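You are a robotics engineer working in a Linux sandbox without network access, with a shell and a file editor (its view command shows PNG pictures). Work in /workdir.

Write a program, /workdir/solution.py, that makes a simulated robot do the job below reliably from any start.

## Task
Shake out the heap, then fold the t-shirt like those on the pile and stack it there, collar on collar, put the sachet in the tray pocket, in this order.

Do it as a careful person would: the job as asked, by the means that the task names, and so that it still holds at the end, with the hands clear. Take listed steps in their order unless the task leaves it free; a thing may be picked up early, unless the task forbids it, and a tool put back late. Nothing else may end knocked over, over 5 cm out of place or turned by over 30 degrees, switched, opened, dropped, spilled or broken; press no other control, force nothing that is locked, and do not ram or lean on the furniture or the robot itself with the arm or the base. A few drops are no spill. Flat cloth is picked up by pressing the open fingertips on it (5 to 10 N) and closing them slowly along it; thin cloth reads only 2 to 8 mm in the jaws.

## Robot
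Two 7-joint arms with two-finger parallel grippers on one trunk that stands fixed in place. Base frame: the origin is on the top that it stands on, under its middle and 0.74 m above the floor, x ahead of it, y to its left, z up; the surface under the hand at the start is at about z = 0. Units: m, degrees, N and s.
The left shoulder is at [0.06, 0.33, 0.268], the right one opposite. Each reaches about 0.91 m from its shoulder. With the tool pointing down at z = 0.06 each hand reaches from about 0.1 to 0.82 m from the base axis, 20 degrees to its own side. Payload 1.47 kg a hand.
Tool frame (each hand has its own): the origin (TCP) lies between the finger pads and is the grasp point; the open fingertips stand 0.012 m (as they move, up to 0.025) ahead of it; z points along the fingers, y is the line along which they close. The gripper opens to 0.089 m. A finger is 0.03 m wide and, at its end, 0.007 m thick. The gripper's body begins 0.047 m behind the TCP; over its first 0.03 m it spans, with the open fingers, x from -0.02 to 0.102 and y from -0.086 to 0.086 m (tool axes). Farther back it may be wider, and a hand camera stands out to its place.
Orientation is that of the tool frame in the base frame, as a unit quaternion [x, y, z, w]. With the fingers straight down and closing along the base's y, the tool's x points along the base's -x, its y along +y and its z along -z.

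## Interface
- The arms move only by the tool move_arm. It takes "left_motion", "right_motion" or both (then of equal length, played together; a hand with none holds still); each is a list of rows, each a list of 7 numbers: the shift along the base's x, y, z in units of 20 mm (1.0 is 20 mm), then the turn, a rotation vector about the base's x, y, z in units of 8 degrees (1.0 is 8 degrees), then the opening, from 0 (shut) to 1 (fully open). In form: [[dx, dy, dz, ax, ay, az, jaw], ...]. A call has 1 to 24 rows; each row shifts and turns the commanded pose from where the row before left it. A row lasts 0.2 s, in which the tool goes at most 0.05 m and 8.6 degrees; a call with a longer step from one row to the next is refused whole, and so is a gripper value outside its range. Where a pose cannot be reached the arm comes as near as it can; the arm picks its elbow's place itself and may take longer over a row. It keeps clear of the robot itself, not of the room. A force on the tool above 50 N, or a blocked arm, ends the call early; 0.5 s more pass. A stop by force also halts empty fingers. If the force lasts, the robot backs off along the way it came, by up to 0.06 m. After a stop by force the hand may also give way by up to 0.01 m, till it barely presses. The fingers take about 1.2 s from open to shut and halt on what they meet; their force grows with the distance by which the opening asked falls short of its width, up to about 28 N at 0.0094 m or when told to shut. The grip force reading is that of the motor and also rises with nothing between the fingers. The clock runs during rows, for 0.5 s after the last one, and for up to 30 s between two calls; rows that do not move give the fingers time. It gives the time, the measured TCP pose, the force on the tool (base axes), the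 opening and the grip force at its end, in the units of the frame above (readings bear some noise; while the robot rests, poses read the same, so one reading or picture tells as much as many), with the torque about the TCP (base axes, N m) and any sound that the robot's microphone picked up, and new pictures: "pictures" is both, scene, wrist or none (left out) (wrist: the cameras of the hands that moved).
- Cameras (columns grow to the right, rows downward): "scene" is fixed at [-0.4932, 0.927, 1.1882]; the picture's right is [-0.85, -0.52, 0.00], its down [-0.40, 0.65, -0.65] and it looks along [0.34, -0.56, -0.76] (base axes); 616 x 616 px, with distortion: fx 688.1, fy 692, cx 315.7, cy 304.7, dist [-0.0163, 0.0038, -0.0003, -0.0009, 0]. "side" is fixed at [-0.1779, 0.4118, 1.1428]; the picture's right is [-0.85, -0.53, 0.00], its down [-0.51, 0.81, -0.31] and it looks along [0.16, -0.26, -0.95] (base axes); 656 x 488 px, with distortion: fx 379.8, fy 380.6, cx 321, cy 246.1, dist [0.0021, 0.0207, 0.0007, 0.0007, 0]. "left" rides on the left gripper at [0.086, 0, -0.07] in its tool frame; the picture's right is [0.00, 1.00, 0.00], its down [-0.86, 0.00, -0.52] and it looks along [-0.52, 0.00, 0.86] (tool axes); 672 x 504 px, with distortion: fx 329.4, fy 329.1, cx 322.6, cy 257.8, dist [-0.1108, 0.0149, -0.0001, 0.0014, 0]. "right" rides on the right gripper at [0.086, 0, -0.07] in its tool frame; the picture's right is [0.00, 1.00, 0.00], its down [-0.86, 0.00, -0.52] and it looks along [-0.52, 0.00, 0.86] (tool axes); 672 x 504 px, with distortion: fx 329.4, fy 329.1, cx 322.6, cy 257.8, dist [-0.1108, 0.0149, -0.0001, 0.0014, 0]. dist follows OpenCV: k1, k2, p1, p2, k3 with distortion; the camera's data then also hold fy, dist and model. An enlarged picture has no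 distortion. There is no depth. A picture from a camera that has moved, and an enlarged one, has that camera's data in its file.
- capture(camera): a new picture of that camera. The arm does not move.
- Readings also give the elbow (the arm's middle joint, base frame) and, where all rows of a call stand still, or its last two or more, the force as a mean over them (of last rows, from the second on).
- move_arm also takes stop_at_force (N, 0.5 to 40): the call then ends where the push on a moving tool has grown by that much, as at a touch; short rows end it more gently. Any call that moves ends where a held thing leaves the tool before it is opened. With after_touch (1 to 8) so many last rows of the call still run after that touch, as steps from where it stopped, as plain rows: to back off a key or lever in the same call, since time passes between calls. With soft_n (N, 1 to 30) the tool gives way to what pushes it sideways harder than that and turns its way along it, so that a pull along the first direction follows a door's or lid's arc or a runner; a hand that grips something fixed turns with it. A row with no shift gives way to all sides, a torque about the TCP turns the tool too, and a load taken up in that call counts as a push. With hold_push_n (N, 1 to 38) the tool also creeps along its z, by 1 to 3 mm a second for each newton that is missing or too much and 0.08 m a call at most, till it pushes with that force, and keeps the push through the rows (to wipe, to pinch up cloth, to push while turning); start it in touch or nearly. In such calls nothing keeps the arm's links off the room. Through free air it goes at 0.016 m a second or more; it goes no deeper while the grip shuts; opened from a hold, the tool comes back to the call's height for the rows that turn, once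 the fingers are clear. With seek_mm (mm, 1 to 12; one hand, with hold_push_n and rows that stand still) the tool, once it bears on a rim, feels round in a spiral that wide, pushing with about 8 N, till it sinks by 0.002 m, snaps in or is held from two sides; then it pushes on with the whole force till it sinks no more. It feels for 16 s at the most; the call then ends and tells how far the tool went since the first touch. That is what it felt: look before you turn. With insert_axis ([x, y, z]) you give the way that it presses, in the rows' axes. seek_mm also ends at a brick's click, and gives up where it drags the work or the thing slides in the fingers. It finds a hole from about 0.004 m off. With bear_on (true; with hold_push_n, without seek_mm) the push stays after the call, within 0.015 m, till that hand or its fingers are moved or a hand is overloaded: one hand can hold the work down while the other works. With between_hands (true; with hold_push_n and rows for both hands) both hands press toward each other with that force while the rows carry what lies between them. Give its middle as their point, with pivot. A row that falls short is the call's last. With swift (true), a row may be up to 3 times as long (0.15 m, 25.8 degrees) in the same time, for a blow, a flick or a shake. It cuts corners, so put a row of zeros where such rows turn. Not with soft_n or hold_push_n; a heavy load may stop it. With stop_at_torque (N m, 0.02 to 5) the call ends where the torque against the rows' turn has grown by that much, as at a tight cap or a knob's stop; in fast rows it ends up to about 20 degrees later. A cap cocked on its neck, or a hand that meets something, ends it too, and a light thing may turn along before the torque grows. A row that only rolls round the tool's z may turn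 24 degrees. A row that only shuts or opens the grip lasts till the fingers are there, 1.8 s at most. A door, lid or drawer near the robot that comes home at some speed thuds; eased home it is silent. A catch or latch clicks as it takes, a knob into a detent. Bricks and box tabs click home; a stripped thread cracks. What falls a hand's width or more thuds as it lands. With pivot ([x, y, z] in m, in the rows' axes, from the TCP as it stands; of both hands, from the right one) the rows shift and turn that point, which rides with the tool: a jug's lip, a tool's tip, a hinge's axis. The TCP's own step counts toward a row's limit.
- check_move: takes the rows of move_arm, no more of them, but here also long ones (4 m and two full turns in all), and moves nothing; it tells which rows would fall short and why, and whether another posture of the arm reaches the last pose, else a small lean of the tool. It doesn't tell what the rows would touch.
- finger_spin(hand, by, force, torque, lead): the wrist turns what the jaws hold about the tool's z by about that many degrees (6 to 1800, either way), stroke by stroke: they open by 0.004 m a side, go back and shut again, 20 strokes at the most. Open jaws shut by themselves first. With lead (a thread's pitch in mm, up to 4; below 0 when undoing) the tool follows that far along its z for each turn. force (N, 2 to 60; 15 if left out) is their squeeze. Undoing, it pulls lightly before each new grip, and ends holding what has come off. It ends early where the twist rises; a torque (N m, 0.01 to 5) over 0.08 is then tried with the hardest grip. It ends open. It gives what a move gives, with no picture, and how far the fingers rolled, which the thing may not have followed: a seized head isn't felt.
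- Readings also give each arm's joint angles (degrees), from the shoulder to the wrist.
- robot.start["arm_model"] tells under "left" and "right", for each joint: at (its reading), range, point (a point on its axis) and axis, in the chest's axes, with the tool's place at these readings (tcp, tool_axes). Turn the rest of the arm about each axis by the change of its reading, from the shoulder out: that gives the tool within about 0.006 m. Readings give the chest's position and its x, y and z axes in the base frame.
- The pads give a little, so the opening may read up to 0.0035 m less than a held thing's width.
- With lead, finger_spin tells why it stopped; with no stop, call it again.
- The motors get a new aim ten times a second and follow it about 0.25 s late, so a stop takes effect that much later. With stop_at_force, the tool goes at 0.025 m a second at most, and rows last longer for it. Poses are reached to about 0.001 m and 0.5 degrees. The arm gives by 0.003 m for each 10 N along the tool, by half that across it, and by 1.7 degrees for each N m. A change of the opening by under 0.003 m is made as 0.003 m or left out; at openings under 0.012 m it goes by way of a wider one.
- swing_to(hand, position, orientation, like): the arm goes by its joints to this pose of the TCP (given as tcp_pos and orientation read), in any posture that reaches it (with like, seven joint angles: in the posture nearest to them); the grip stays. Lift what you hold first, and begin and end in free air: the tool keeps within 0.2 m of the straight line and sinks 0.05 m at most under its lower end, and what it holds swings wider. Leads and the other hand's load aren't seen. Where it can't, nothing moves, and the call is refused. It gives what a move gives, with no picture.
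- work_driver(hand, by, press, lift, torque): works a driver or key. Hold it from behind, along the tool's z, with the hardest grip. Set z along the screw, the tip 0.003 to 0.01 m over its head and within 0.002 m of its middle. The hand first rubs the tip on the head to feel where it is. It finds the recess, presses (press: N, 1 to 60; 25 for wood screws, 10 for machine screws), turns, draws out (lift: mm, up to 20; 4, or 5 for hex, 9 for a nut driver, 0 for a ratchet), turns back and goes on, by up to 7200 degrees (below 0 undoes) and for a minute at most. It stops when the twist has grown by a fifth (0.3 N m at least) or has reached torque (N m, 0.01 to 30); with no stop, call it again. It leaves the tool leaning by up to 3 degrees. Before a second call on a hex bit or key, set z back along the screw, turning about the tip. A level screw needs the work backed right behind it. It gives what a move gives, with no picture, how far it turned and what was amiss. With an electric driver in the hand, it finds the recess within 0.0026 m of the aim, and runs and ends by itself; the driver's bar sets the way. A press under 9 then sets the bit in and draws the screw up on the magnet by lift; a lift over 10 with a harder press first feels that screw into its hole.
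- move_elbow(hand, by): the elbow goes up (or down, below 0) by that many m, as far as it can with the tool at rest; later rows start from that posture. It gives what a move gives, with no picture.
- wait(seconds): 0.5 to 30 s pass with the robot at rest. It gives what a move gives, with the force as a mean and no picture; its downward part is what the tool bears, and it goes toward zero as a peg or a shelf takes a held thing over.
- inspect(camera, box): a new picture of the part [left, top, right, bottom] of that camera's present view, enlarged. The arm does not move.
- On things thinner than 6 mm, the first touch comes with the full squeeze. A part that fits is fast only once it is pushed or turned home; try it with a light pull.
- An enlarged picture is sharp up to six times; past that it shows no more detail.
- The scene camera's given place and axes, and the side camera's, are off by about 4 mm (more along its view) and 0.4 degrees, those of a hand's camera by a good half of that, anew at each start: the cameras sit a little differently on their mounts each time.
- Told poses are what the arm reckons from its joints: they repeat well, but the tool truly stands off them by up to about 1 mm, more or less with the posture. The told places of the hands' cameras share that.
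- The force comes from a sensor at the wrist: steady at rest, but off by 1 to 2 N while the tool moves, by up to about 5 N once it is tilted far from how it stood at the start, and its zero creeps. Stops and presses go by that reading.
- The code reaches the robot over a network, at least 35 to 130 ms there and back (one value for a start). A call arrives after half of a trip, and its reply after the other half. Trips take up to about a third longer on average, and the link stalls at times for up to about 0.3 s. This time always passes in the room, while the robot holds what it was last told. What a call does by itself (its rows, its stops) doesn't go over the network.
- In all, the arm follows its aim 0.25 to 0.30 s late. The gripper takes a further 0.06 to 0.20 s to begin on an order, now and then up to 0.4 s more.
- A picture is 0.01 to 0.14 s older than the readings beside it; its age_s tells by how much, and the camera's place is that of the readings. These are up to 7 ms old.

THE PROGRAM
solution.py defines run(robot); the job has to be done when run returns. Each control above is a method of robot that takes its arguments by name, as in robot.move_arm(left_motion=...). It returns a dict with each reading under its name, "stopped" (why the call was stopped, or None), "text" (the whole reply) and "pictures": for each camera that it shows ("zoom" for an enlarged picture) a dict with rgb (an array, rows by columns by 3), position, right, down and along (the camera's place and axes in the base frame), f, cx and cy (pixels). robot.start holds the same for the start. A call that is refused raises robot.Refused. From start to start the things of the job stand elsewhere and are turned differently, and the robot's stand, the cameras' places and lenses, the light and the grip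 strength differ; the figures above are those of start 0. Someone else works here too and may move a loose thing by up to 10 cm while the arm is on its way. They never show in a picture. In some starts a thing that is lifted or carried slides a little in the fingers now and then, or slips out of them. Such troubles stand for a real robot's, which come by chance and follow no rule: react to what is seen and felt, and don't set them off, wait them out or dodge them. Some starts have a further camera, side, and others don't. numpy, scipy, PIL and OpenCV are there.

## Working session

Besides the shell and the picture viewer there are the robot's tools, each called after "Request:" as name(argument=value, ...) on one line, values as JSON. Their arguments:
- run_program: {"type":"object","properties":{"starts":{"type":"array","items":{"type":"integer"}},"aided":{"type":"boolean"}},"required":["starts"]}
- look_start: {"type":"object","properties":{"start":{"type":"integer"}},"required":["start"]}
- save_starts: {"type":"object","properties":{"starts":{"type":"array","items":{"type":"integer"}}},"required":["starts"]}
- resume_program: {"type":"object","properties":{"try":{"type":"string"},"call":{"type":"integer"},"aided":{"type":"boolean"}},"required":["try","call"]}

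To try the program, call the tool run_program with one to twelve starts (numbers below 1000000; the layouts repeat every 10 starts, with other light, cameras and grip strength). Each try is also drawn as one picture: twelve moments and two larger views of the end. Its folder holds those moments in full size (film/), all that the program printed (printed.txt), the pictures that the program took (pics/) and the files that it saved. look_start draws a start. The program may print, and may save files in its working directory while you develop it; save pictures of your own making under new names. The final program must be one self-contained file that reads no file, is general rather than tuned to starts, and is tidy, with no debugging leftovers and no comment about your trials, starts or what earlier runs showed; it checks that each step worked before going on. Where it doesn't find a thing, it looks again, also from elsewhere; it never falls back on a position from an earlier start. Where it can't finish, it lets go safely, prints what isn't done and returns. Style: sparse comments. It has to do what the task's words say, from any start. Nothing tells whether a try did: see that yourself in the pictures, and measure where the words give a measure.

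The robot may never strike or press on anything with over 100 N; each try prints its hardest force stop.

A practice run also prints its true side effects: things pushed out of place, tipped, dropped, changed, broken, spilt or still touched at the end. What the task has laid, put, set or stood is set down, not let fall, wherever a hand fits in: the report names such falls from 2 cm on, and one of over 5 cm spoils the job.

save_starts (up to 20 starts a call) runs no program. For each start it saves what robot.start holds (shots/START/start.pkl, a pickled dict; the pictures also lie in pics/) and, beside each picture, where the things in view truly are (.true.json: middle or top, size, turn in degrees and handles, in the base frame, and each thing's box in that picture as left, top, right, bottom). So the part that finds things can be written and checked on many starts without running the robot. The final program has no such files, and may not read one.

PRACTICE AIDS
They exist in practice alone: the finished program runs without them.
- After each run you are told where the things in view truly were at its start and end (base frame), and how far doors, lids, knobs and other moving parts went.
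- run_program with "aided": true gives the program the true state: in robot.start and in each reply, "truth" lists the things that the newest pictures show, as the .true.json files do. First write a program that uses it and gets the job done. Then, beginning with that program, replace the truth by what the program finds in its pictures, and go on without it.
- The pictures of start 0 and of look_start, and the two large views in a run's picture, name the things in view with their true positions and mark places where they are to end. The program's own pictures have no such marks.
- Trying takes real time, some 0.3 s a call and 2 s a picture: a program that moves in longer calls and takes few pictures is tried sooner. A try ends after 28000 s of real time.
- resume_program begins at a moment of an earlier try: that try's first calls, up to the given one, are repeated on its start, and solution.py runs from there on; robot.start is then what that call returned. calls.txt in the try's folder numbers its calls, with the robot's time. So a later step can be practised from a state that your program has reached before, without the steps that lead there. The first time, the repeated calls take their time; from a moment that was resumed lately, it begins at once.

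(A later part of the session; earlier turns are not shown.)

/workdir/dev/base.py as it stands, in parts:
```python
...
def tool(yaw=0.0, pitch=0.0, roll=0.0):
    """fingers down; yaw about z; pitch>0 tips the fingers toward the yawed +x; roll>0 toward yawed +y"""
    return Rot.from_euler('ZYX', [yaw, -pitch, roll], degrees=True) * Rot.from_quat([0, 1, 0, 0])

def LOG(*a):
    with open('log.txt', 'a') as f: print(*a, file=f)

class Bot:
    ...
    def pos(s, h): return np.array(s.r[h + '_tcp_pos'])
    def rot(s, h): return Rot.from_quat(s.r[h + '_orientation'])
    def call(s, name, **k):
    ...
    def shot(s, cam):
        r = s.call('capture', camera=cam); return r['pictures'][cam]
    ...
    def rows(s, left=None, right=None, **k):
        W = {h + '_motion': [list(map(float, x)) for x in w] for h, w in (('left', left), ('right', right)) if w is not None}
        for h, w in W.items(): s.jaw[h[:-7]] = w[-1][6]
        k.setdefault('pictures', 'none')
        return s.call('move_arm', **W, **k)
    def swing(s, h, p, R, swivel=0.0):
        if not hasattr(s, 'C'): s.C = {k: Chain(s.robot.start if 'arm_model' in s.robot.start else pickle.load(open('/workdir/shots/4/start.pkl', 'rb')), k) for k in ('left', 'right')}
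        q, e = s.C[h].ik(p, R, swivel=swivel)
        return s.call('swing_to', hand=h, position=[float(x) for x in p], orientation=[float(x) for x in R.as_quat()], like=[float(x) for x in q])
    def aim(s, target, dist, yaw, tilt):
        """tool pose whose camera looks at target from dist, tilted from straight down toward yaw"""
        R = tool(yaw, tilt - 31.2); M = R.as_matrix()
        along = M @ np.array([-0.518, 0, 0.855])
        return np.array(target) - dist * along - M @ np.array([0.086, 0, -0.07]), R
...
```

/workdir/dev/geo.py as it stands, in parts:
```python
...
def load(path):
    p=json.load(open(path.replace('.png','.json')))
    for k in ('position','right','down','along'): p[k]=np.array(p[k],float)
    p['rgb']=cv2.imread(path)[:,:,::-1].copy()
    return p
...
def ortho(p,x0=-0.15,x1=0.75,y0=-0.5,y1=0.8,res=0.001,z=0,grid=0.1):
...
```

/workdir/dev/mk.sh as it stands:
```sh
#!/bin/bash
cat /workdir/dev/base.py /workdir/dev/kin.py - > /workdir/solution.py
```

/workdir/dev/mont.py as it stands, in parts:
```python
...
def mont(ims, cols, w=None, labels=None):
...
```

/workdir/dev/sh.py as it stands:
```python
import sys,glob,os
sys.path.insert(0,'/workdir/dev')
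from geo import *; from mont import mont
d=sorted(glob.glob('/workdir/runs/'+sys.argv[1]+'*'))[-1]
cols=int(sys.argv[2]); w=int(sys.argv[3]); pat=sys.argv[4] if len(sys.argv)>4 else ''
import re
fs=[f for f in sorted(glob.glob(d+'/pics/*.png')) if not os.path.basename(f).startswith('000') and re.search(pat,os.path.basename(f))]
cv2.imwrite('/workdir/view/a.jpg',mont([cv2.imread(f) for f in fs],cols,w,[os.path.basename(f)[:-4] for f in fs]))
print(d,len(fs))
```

View /workdir/view/a.jpg

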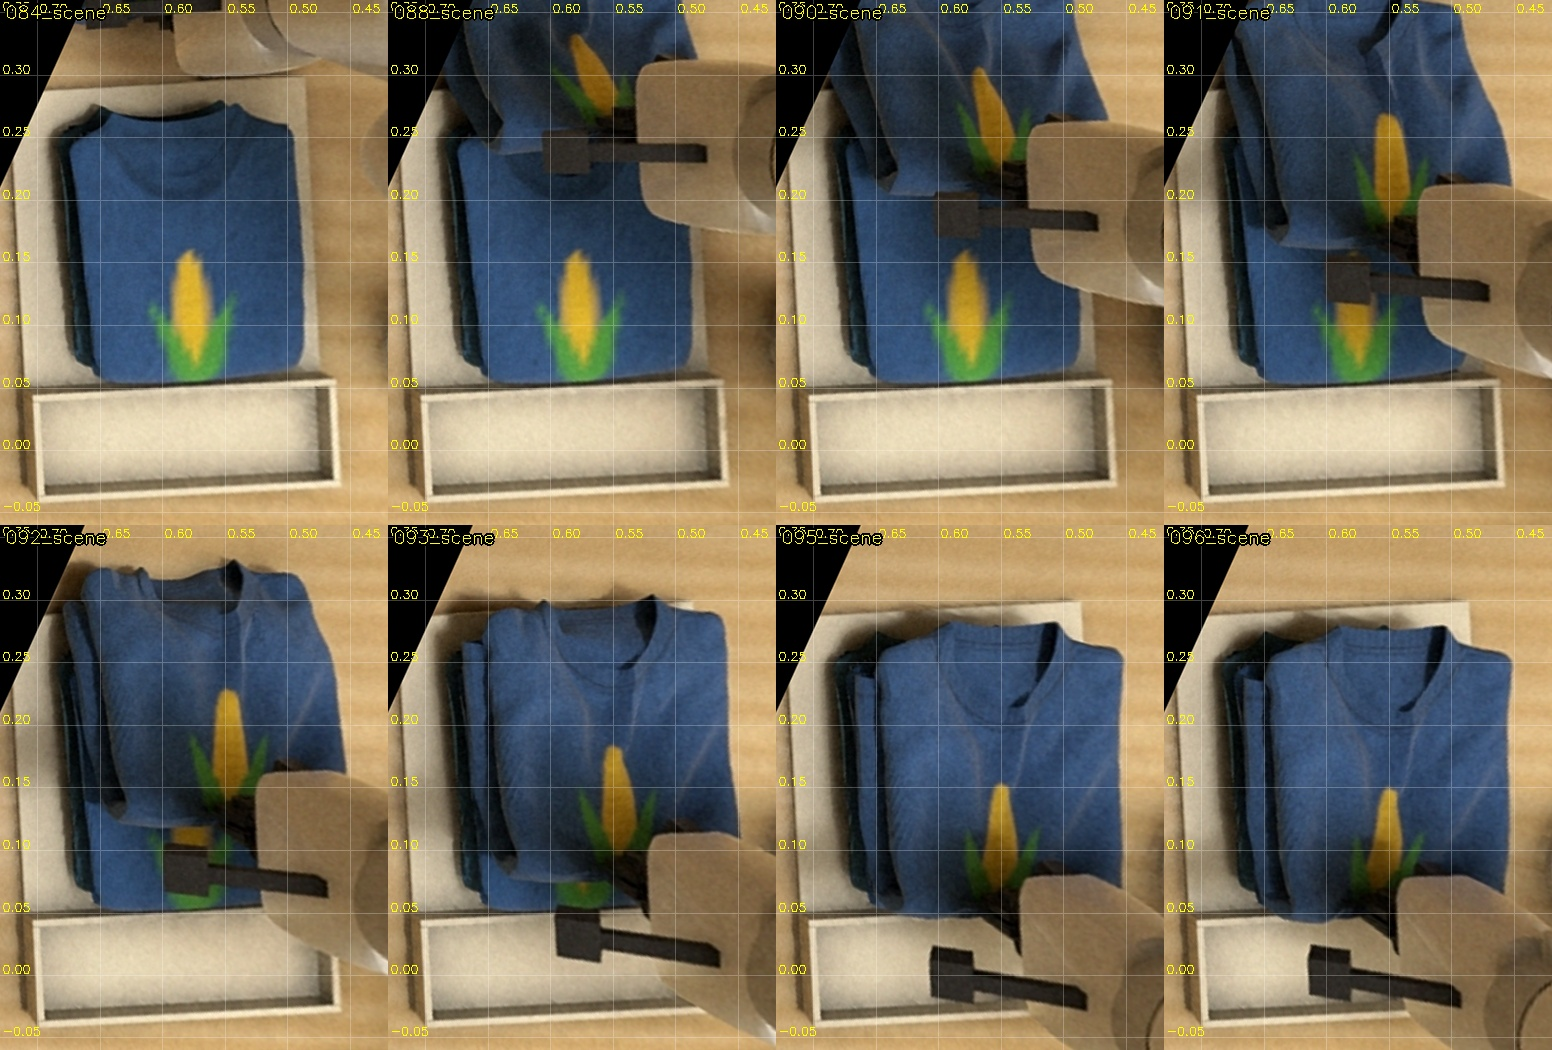

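View /workdir/view/b.jpg

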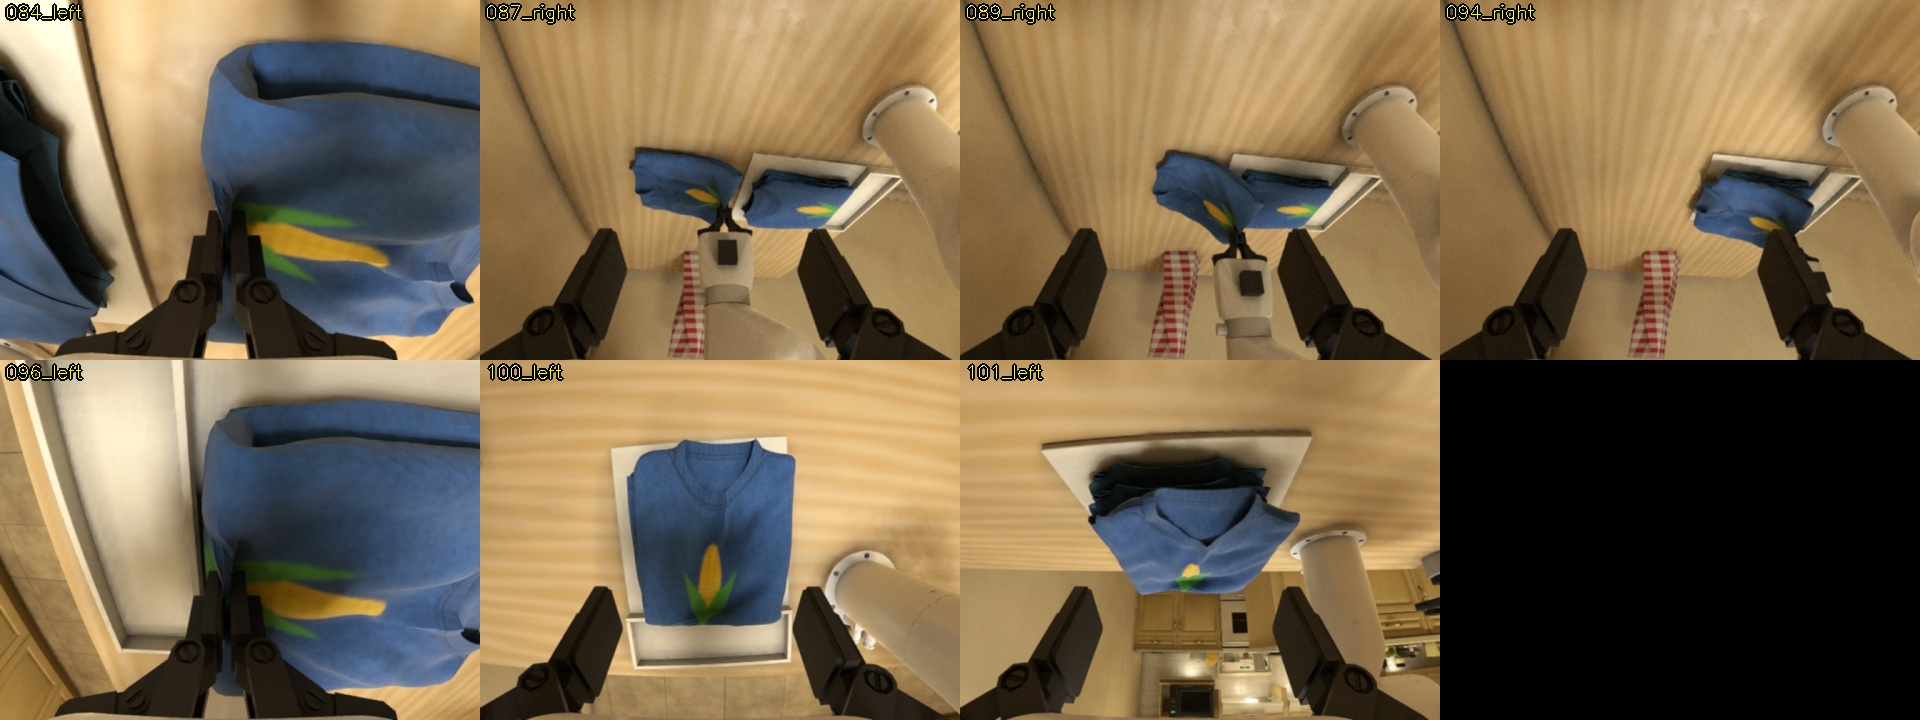

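```bash
cd /workdir; python3 - <<'EOF'
import sys,json; sys.path.insert(0,'/workdir/dev')
from geo import *; from mont import mont
ims=[]
for k in range(20):
    for c in ('right',):
        im=cv2.imread(f'shots/{k}/pics/000_{c}.png'); ims.append(im)
cv2.imwrite('view/a.jpg',mont(ims,5,390,[str(k) for k in range(20)]))
EOF
python3 dev/sh.py 004_start4 4 480 'left|right' ; cp view/a.jpg view/b.jpg;  python3 - <<'EOF'
import sys,json; sys.path.insert(0,'/workdir/dev')
from geo import *; from mont import mont
ims=[]
for k in range(20):
    for c in ('right',):
        im=cv2.imread(f'/workdir/shots/{k}/pics/000_{c}.png'); ims.append(im)
cv2.imwrite('/workdir/view/a.jpg',mont(ims,5,390,[str(k) for k in range(20)]))
EOF
sed -n '/^def run/,$p' runs/004_start4/solution.py;  sed -n '/^def run/,$p' runs/005_start4/solution.py; sed -n '/^def run/,$p' runs/006_start4/solution.py
```

```text
/workdir/runs/004_start4 8
def run(robot):
    b = Bot(robot); T0 = time.time(); print('wall', T0)
    A = np.array([0.264, -0.079]); B = np.array([0.345, -0.258])
    two = robot.start['left_tcp_pos'][0] < 0.4
    b.swing('right', [0.36, -0.28, 0.22], tool(150))
    b.swing('left', [0.30, 0.05, 0.22], tool(217))
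    if two:
        b.go(left=[([*A, 0.1], tool(217), 0.55), ([*A, 0.028],)], right=[([*B, 0.1], tool(165), 0.55), ([*B, 0.03],)])
        b.pinch(['left', 'right'], jaw=0.55)
        b.go(left=[([0.27, -0.06, 0.15], tool(200)), ([0.26, 0.19, 0.48], tool(180))], right=[([0.33, -0.27, 0.15], tool(170)), ([0.26, -0.17, 0.48], tool(180))], speed=0.24, pictures='both'); b.truth()
        for k in range(2):
            r = [[0, 0, -5, 0, 0, 0, 0], [0, 0, 5, 0, 0, 0, 0]] * 2
        b.rows(left=r, right=r, swift=True, pictures='scene'); b.truth(); b.shot('side')
        b.go(left=([0.26, 0.32, 0.48],), right=([0.26, -0.30, 0.48],), speed=0.05, stop_at_force=3, pictures='both'); b.truth(); b.shot('side')
        yl, yr = b.pos('left')[1] - 0.005, b.pos('right')[1] + 0.005
        b.go(left=[([0.24, yl, 0.36],), ([0.56, yl, 0.04],)], right=[([0.24, yr, 0.36],), ([0.56, yr, 0.04],)], speed=0.24, pictures='scene'); b.truth()
        b.go(left=[(None, None, 0.5), (None, None, 0.5), ([0.5, 0.3, 0.33], tool(180), 1)], right=[(None, None, 0.5), (None, None, 0.5), ([0.5, -0.2, 0.33], tool(180), 1)], speed=0.24, pictures='both'); b.truth(); b.shot('side')
    else:
        b.go(left=[([*A, 0.1], tool(217), 0.55), ([*A, 0.028],)], right=[([0.3, -0.3, 0.3], tool(150))])
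        b.pinch(['left'], jaw=0.55)
        b.go(left=[([0.27, -0.08, 0.25], tool(200)), ([0.26, 0.0, 0.53], tool(180))], speed=0.24, pictures='both'); b.truth()
        r = [[0, 0, -5, 0, 0, 0, 0], [0, 0, 5, 0, 0, 0, 0]] * 2
        b.rows(left=r, swift=True, pictures='scene'); b.truth(); b.shot('side')
        b.go(left=[([0.28, -0.1, 0.5],), ([0.42, 0.1, 0.25],), ([0.45, 0.35, 0.04],)], speed=0.24, pictures='scene'); b.truth()
        b.go(left=[(None, None, 0.5), (None, None, 0.5), ([0.45, 0.3, 0.33], tool(180), 1)], right=[(), (), ([0.45, -0.1, 0.33], tool(180), 1)], speed=0.24, pictures='both'); b.truth(); b.shot('side')
    b.call('wait', seconds=1); b.call('wait', seconds=1); b.call('wait', seconds=1)
    print('wall', time.time(), time.time() - T0)
def run(robot):
    b = Bot(robot)
    L = np.array([0.304, 0.188]); R = np.array([0.294, -0.129])
    gl = L + [0.012, -0.02]; gr = R + [0.012, 0.02]
    b.go(left=([*gl, 0.07], tool(268), 0.5), right=([*gr, 0.07], tool(88), 0.5), speed=0.24)
    b.go(left=([*gl, 0.028],), right=([*gr, 0.028],), speed=0.1, pictures='wrist')
    b.pinch(['left', 'right'], pictures='wrist'); b.truth()
    w = 0.137
    b.go(left=[([0.33, 0.02 + w, 0.2], tool(270)), ([0.26, 0.01 + w, 0.52],)], right=[([0.33, 0.02 - w, 0.2], tool(90)), ([0.26, 0.01 - w, 0.52],)], speed=0.24, pictures='both'); b.truth()
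    r = [[0, 0, -4, 0, 0, 0, 0], [0, 0, 4, 0, 0, 0, 0]] * 2
    b.rows(left=r, right=r, swift=True, pictures='both'); b.truth()
    P = [(0.2, 0.49), (0.24, 0.43), (0.32, 0.32), (0.6, 0.04)]
    b.go(left=[([x, 0.01 + w, z],) for x, z in P], right=[([x, 0.01 - w, z],) for x, z in P], speed=0.24, pictures='both'); b.truth()
    b.go(left=[(None, None, 0.4), ([0.6, 0.01 + w, 0.1],), ([0.47, 0.2, 0.33], tool(180), 1)], right=[(None, None, 0.4), ([0.6, 0.01 - w, 0.1],), ([0.47, -0.2, 0.33], tool(180), 1)], speed=0.24, pictures='both'); b.truth()
def run(robot):
    b = Bot(robot); b.jaw = {'left': 0, 'right': 0}
    w = 0.138
    P = [(0.15, 0.47), (0.19, 0.41), (0.30, 0.29), (0.55, 0.055), (0.585, 0.036)]
    b.go(left=[([x, w, z],) for x, z in P], right=[([x, -w, z],) for x, z in P], speed=0.24, pictures='wrist'); b.truth()
    b.go(left=(None, None, 0.17), right=(None, None, 0.17))
    b.go(left=[([0.627, w, 0.032],), ([0.627, w, 0.08],)], right=[([0.627, -w, 0.032],), ([0.627, -w, 0.08],)], speed=0.08, pictures='wrist')
    b.go(left=([0.5, 0.17, 0.2],), right=([0.5, -0.17, 0.2],), speed=0.24)
    b.view()
    c = np.array(b.T()['own_corners'])[:, :2]
    SL, SR = sorted(c[2:], key=lambda p: -p[1])
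    gl, gr = SL + [0.022, -0.012], SR + [0.022, 0.012]
    b.go(left=[([*gl, 0.07], tool(165), 0.5), ([*gl, 0.03],)], right=[([*gr, 0.07], tool(195), 0.5), ([*gr, 0.03],)], speed=0.24, pictures='wrist')
    b.pinch(['left', 'right'], pictures='wrist'); b.truth()
    b.go(left=([*(gl + [-0.015, 0.0]), 0.045],), right=([*(gr + [-0.015, 0.0]), 0.045],), speed=0.1)
    b.go(left=([*(gl + [-0.025, 0.05]), 0.036],), right=([*(gr + [-0.025, -0.05]), 0.036],), speed=0.05, stop_at_force=2, pictures='wrist'); b.truth()
    b.go(left=(None, None, 0.17), right=(None, None, 0.17))
    l, r = b.pos('left') + [-0.01, 0.04, 0], b.pos('right') + [-0.01, -0.04, 0]
    b.go(left=[([*l[:2], 0.032],), ([*l[:2], 0.08],)], right=[([*r[:2], 0.032],), ([*r[:2], 0.08],)], speed=0.08)
    b.view()
```

View /workdir/view/a.jpg

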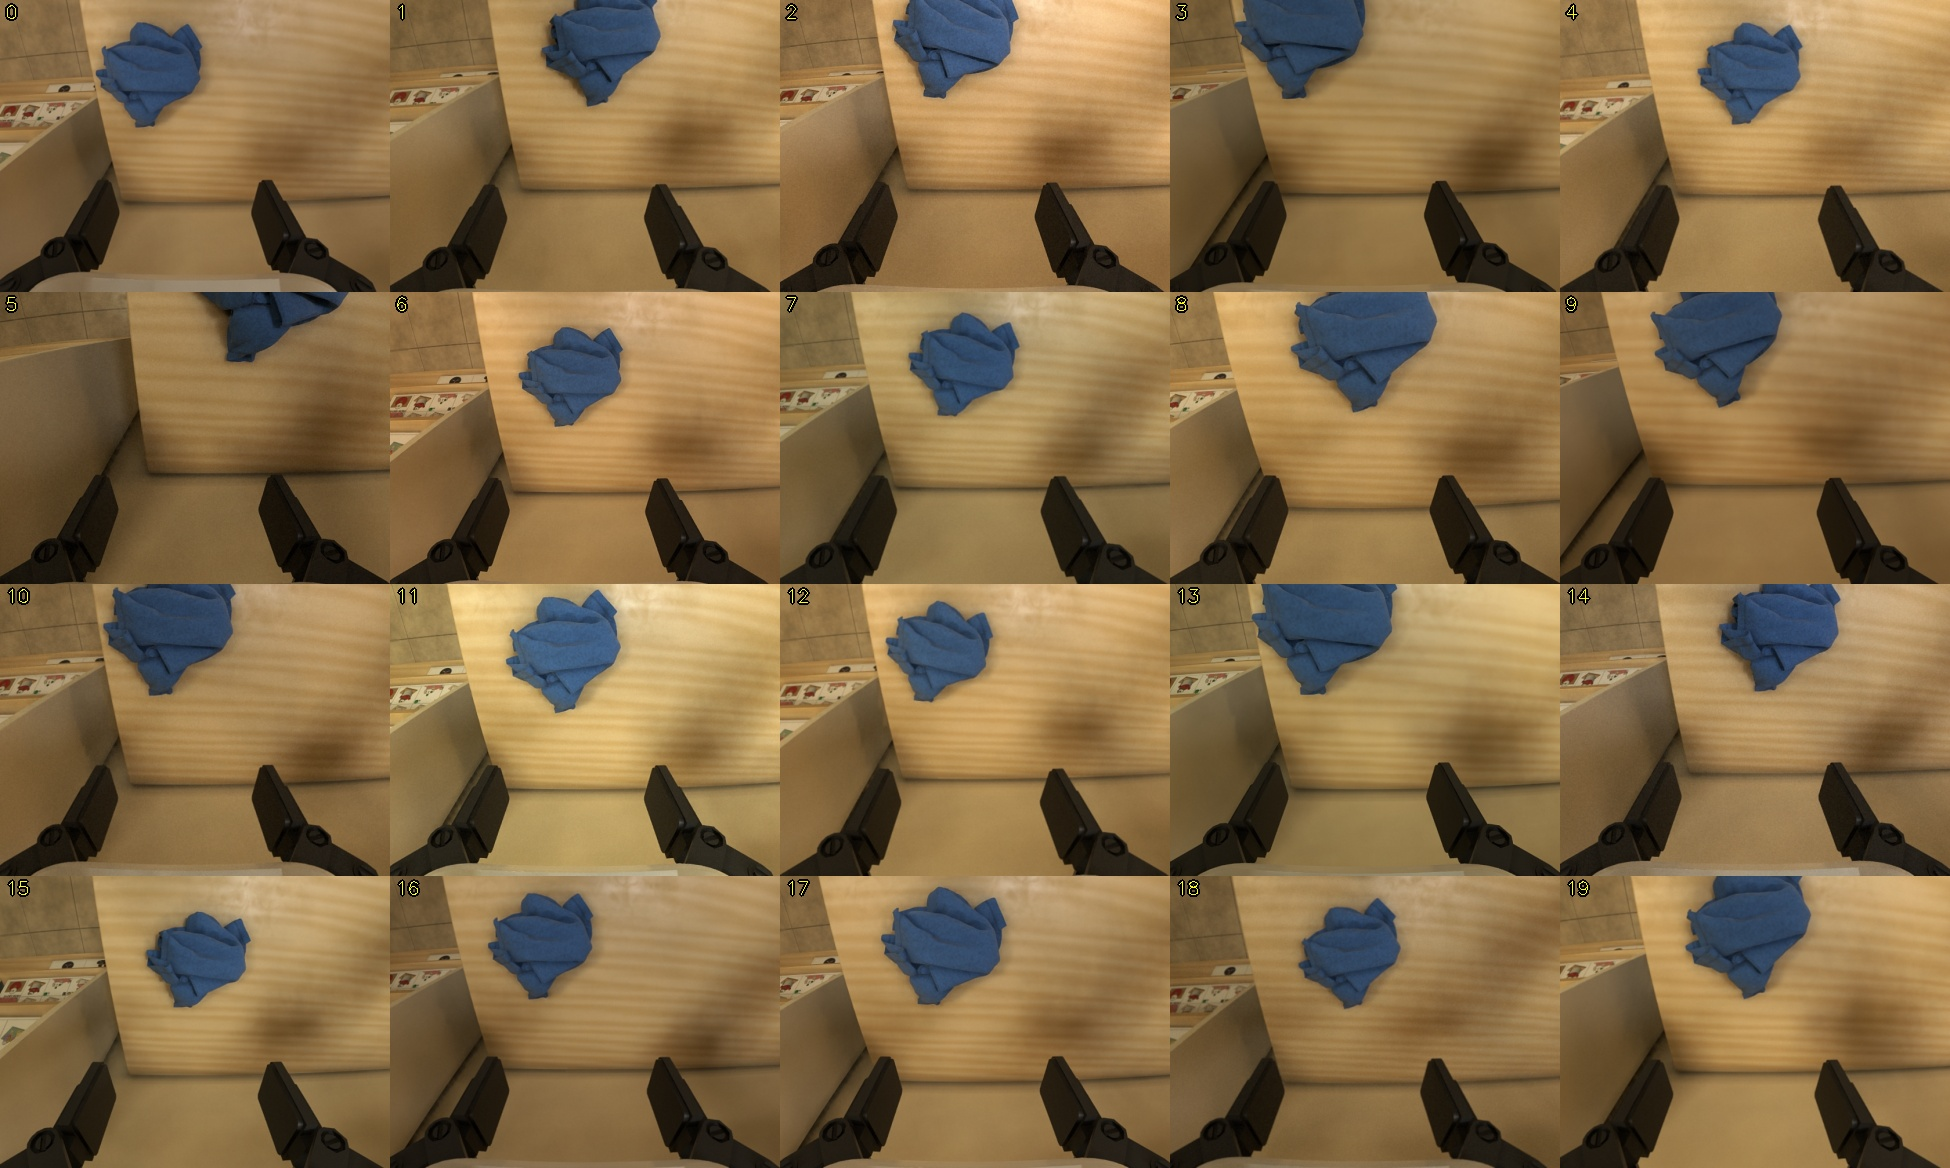

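View /workdir/view/b.jpg

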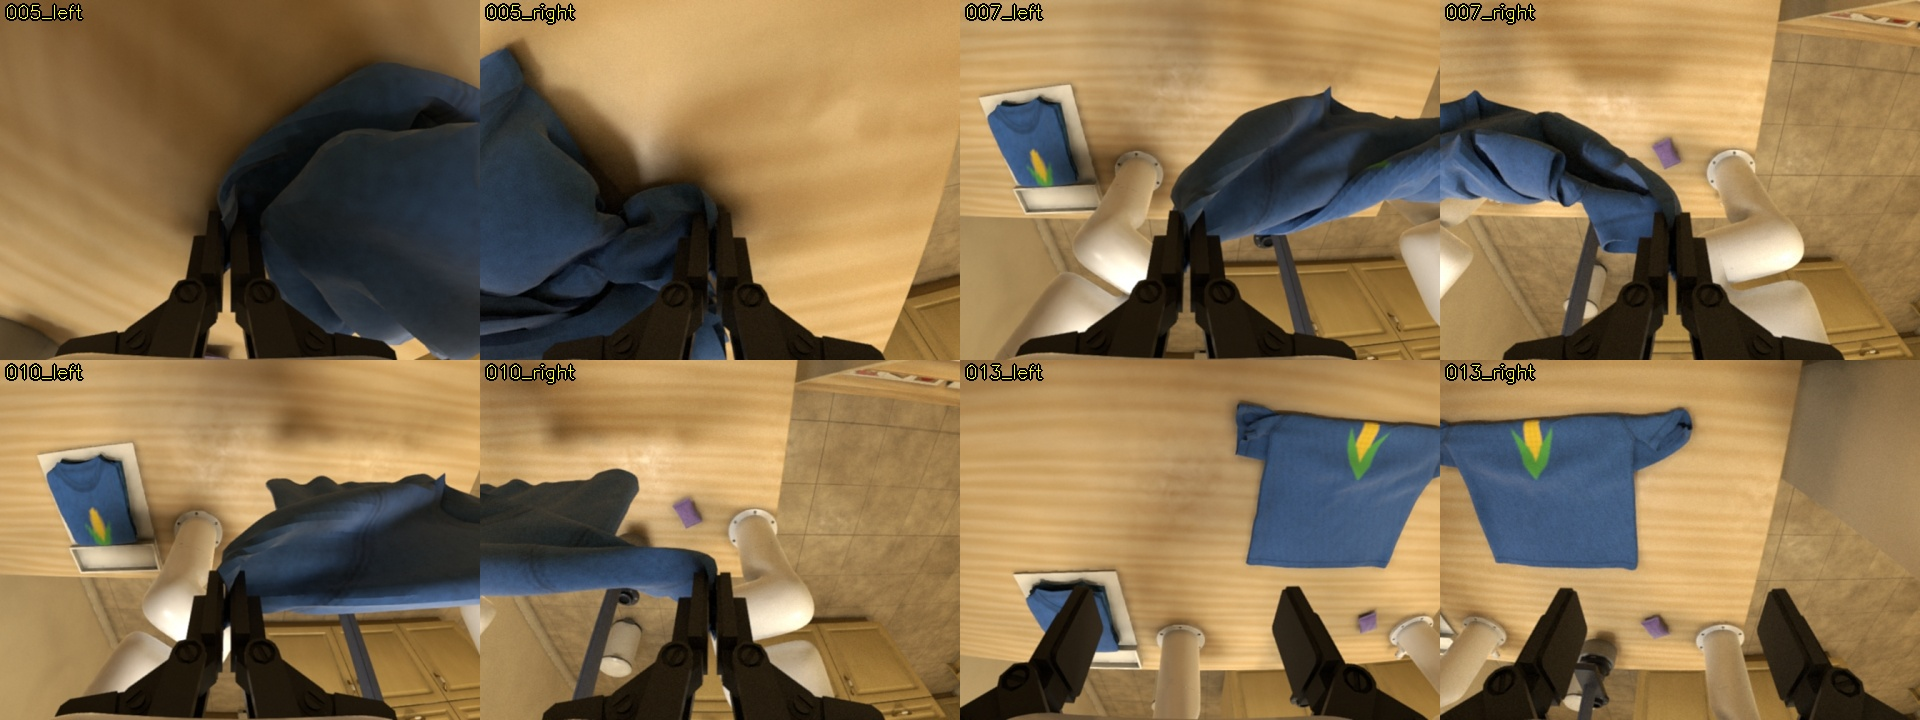

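```bash
cd /workdir; python3 - <<'EOF'
import sys,json; sys.path.insert(0,'/workdir/dev')
from geo import *; from mont import mont
ims=[]
for k in (0,4,6,7,11,12,15,16,17,18):
    p=load(f'shots/{k}/pics/000_right.png')
    T=[t for t in json.load(open(f'shots/{k}/pics/000_right.true.json'))['things'] if 'own_corners' in t][0]
    c=T['centre']; x0,x1,y0,y1=c[0]-.15,c[0]+.15,c[1]-.15,c[1]+.15; r=0.0008
    im=ortho(p,x0,x1,y0,y1,r,0.01,grid=0.05)
    for q,col in zip(T['own_corners']+[T['neck']],[(0,0,255)]*2+[(0,255,0)]*2+[(255,255,255)]):
        cv2.circle(im,(int((y1-q[1])/r),int((x1-q[0])/r)),4,col,1)
    ims.append(im)
cv2.imwrite('view/a.jpg',mont(ims,5,375))
ims=[ortho(load(f'shots/{k}/pics/000_right.png'),0.3,0.8,-0.5,0.0,0.00135,0,grid=0.05) for k in range(10)]
cv2.imwrite('view/b.jpg',mont(ims,5,370))
EOF
```

```text
(no output)
```

View /workdir/view/a.jpg

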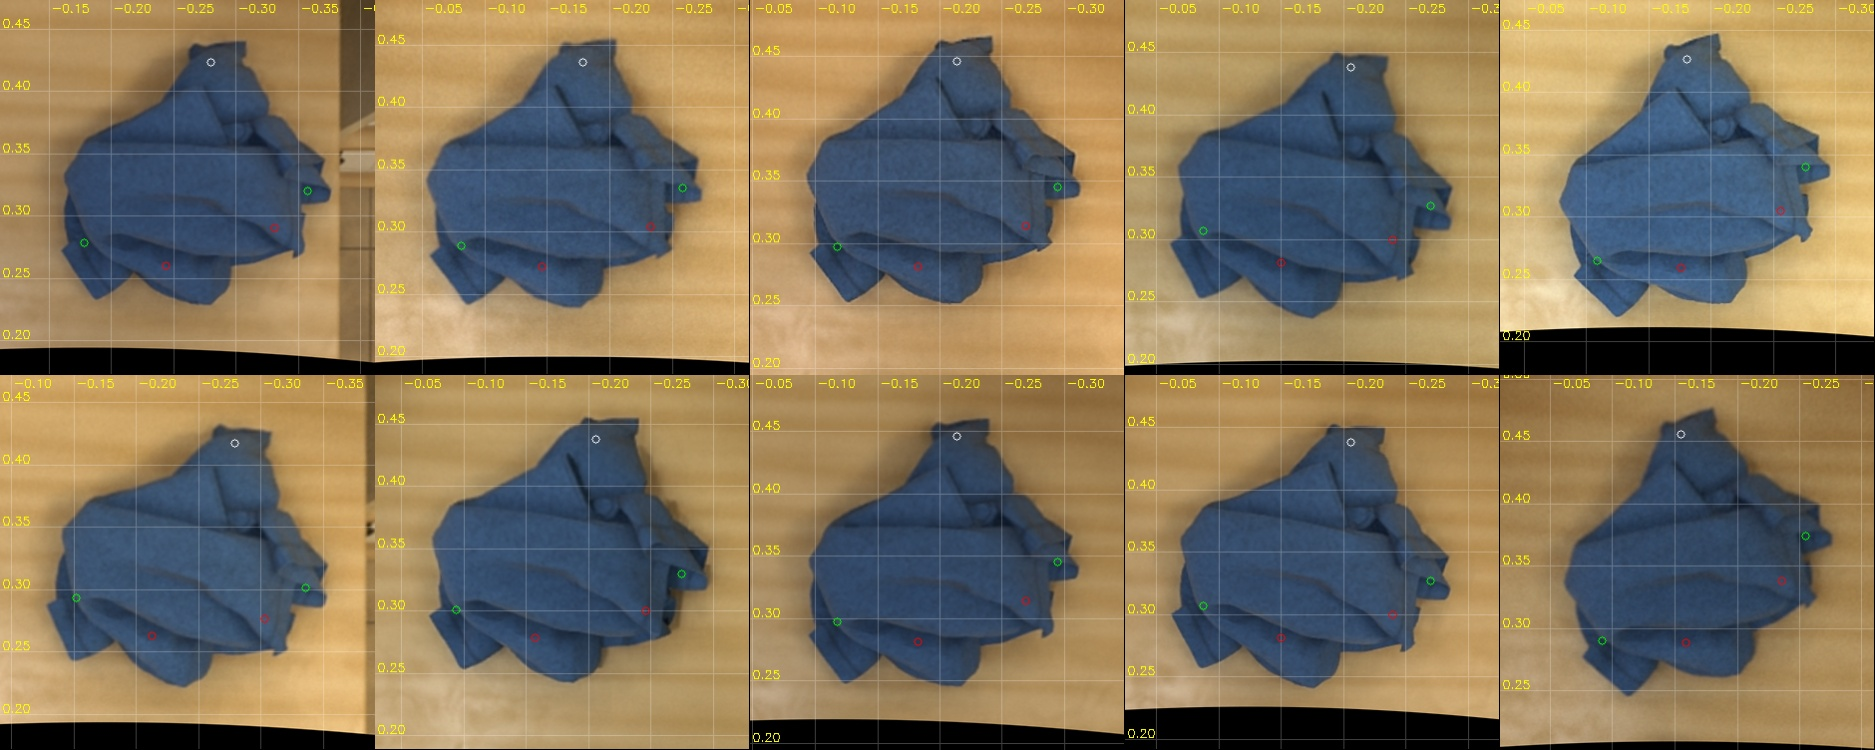

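View /workdir/view/b.jpg

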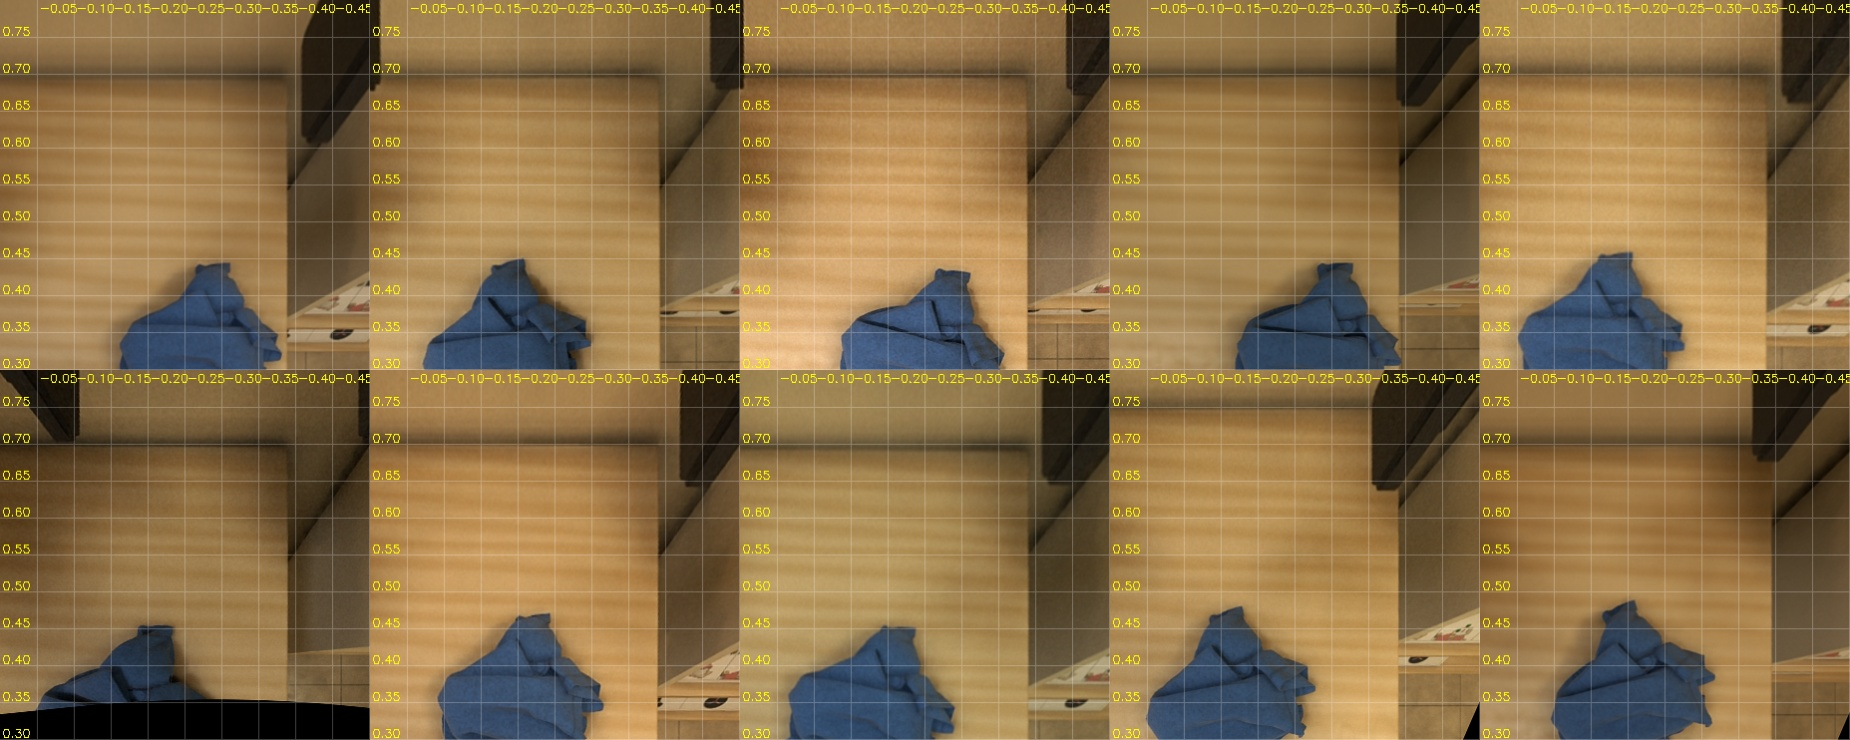

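```bash
cd /workdir; dev/mk.sh <<'EOF'

def chk(b, h, pts):
    p, R = b.pos(h), b.rot(h); rows = []
    for q, Q, j in pts:
        rows.append([*map(float, (np.array(q) - p) / 0.02), *map(float, (Q * R.inv()).as_rotvec(degrees=True) / 8), j]); p, R = np.array(q), Q
    r = b.robot.check_move(**{h + '_motion': rows})
    return r

def run(robot):
    b = Bot(robot)
    for h, s in (('left', 1), ('right', -1)):
        p, R = b.aim([0.33, s * 0.13, 0], 0.52, 180, 0); b.swing(h, p, R)
    b.shot('left'); b.shot('right')
    p, R = b.aim([0.14, 0.56, 0.03], 0.38, 180, 8); b.swing('left', p, R); r = b.call('capture', camera='left')
    p, R = b.aim([0.14, 0.56, 0.03], 0.36, 180, 40); b.swing('left', p, R); b.shot('left')
    S = [t for t in b.r['truth'] + robot.start['truth'] if t['name'] == 'sachet']
    K = [t for t in b.r['truth'] + r['truth'] + robot.start['truth'] if t['name'] == 'tray pocket'][0]
    LOG(r['truth'])
    a = np.radians(K['yaw']); u = np.array([np.cos(a), np.sin(a)])
    b.swing('left', [*(K['top'][:2] + 0.06 * u), 0.2], tool(K['yaw'] - 90)); b.shot('left')
    for off in (0, 0.02, 0.04):
        q = K['top'][:2] + off * u
        r = chk(b, 'left', [([*q, 0.15], tool(K['yaw'] - 90), 0.8), ([*q, 0.08], tool(K['yaw'] - 90), 0.8), ([*q, 0.036], tool(K['yaw'] - 90), 0.8)])
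        LOG('pocket', off, r)
    b.swing('left', [0.35, 0.35, 0.25], tool(270))
    b.swing('right', [0.4, -0.3, 0.25], tool(180))
    b.swing('left', [0.2, -0.08, 0.25], tool(180)); r = b.call('capture', camera='left')
    S = [t for t in r['truth'] if t['name'] == 'sachet'][0]; c = S['centre'][:2]
    for dy in (0, 90, 270):
        y = (S['yaw'] + 270 + dy) % 360
        r = chk(b, 'left', [([*c, 0.2], tool(y), 1), ([*c, 0.1], tool(y), 1), ([*c, 0.028], tool(y), 1)])
        LOG('sachet left', y, r['text'])
    b.swing('left', [0.35, 0.2, 0.25], tool(180))
    b.swing('right', [0.25, -0.15, 0.25], tool(180))
    for dy in (0, 90, 270):
        y = (S['yaw'] + 270 + dy) % 360
        r = chk(b, 'right', [([*c, 0.2], tool(y), 1), ([*c, 0.1], tool(y), 1), ([*c, 0.028], tool(y), 1)])
        LOG('sachet right', y, r['text'])
EOF
```

```text
(no output)
```

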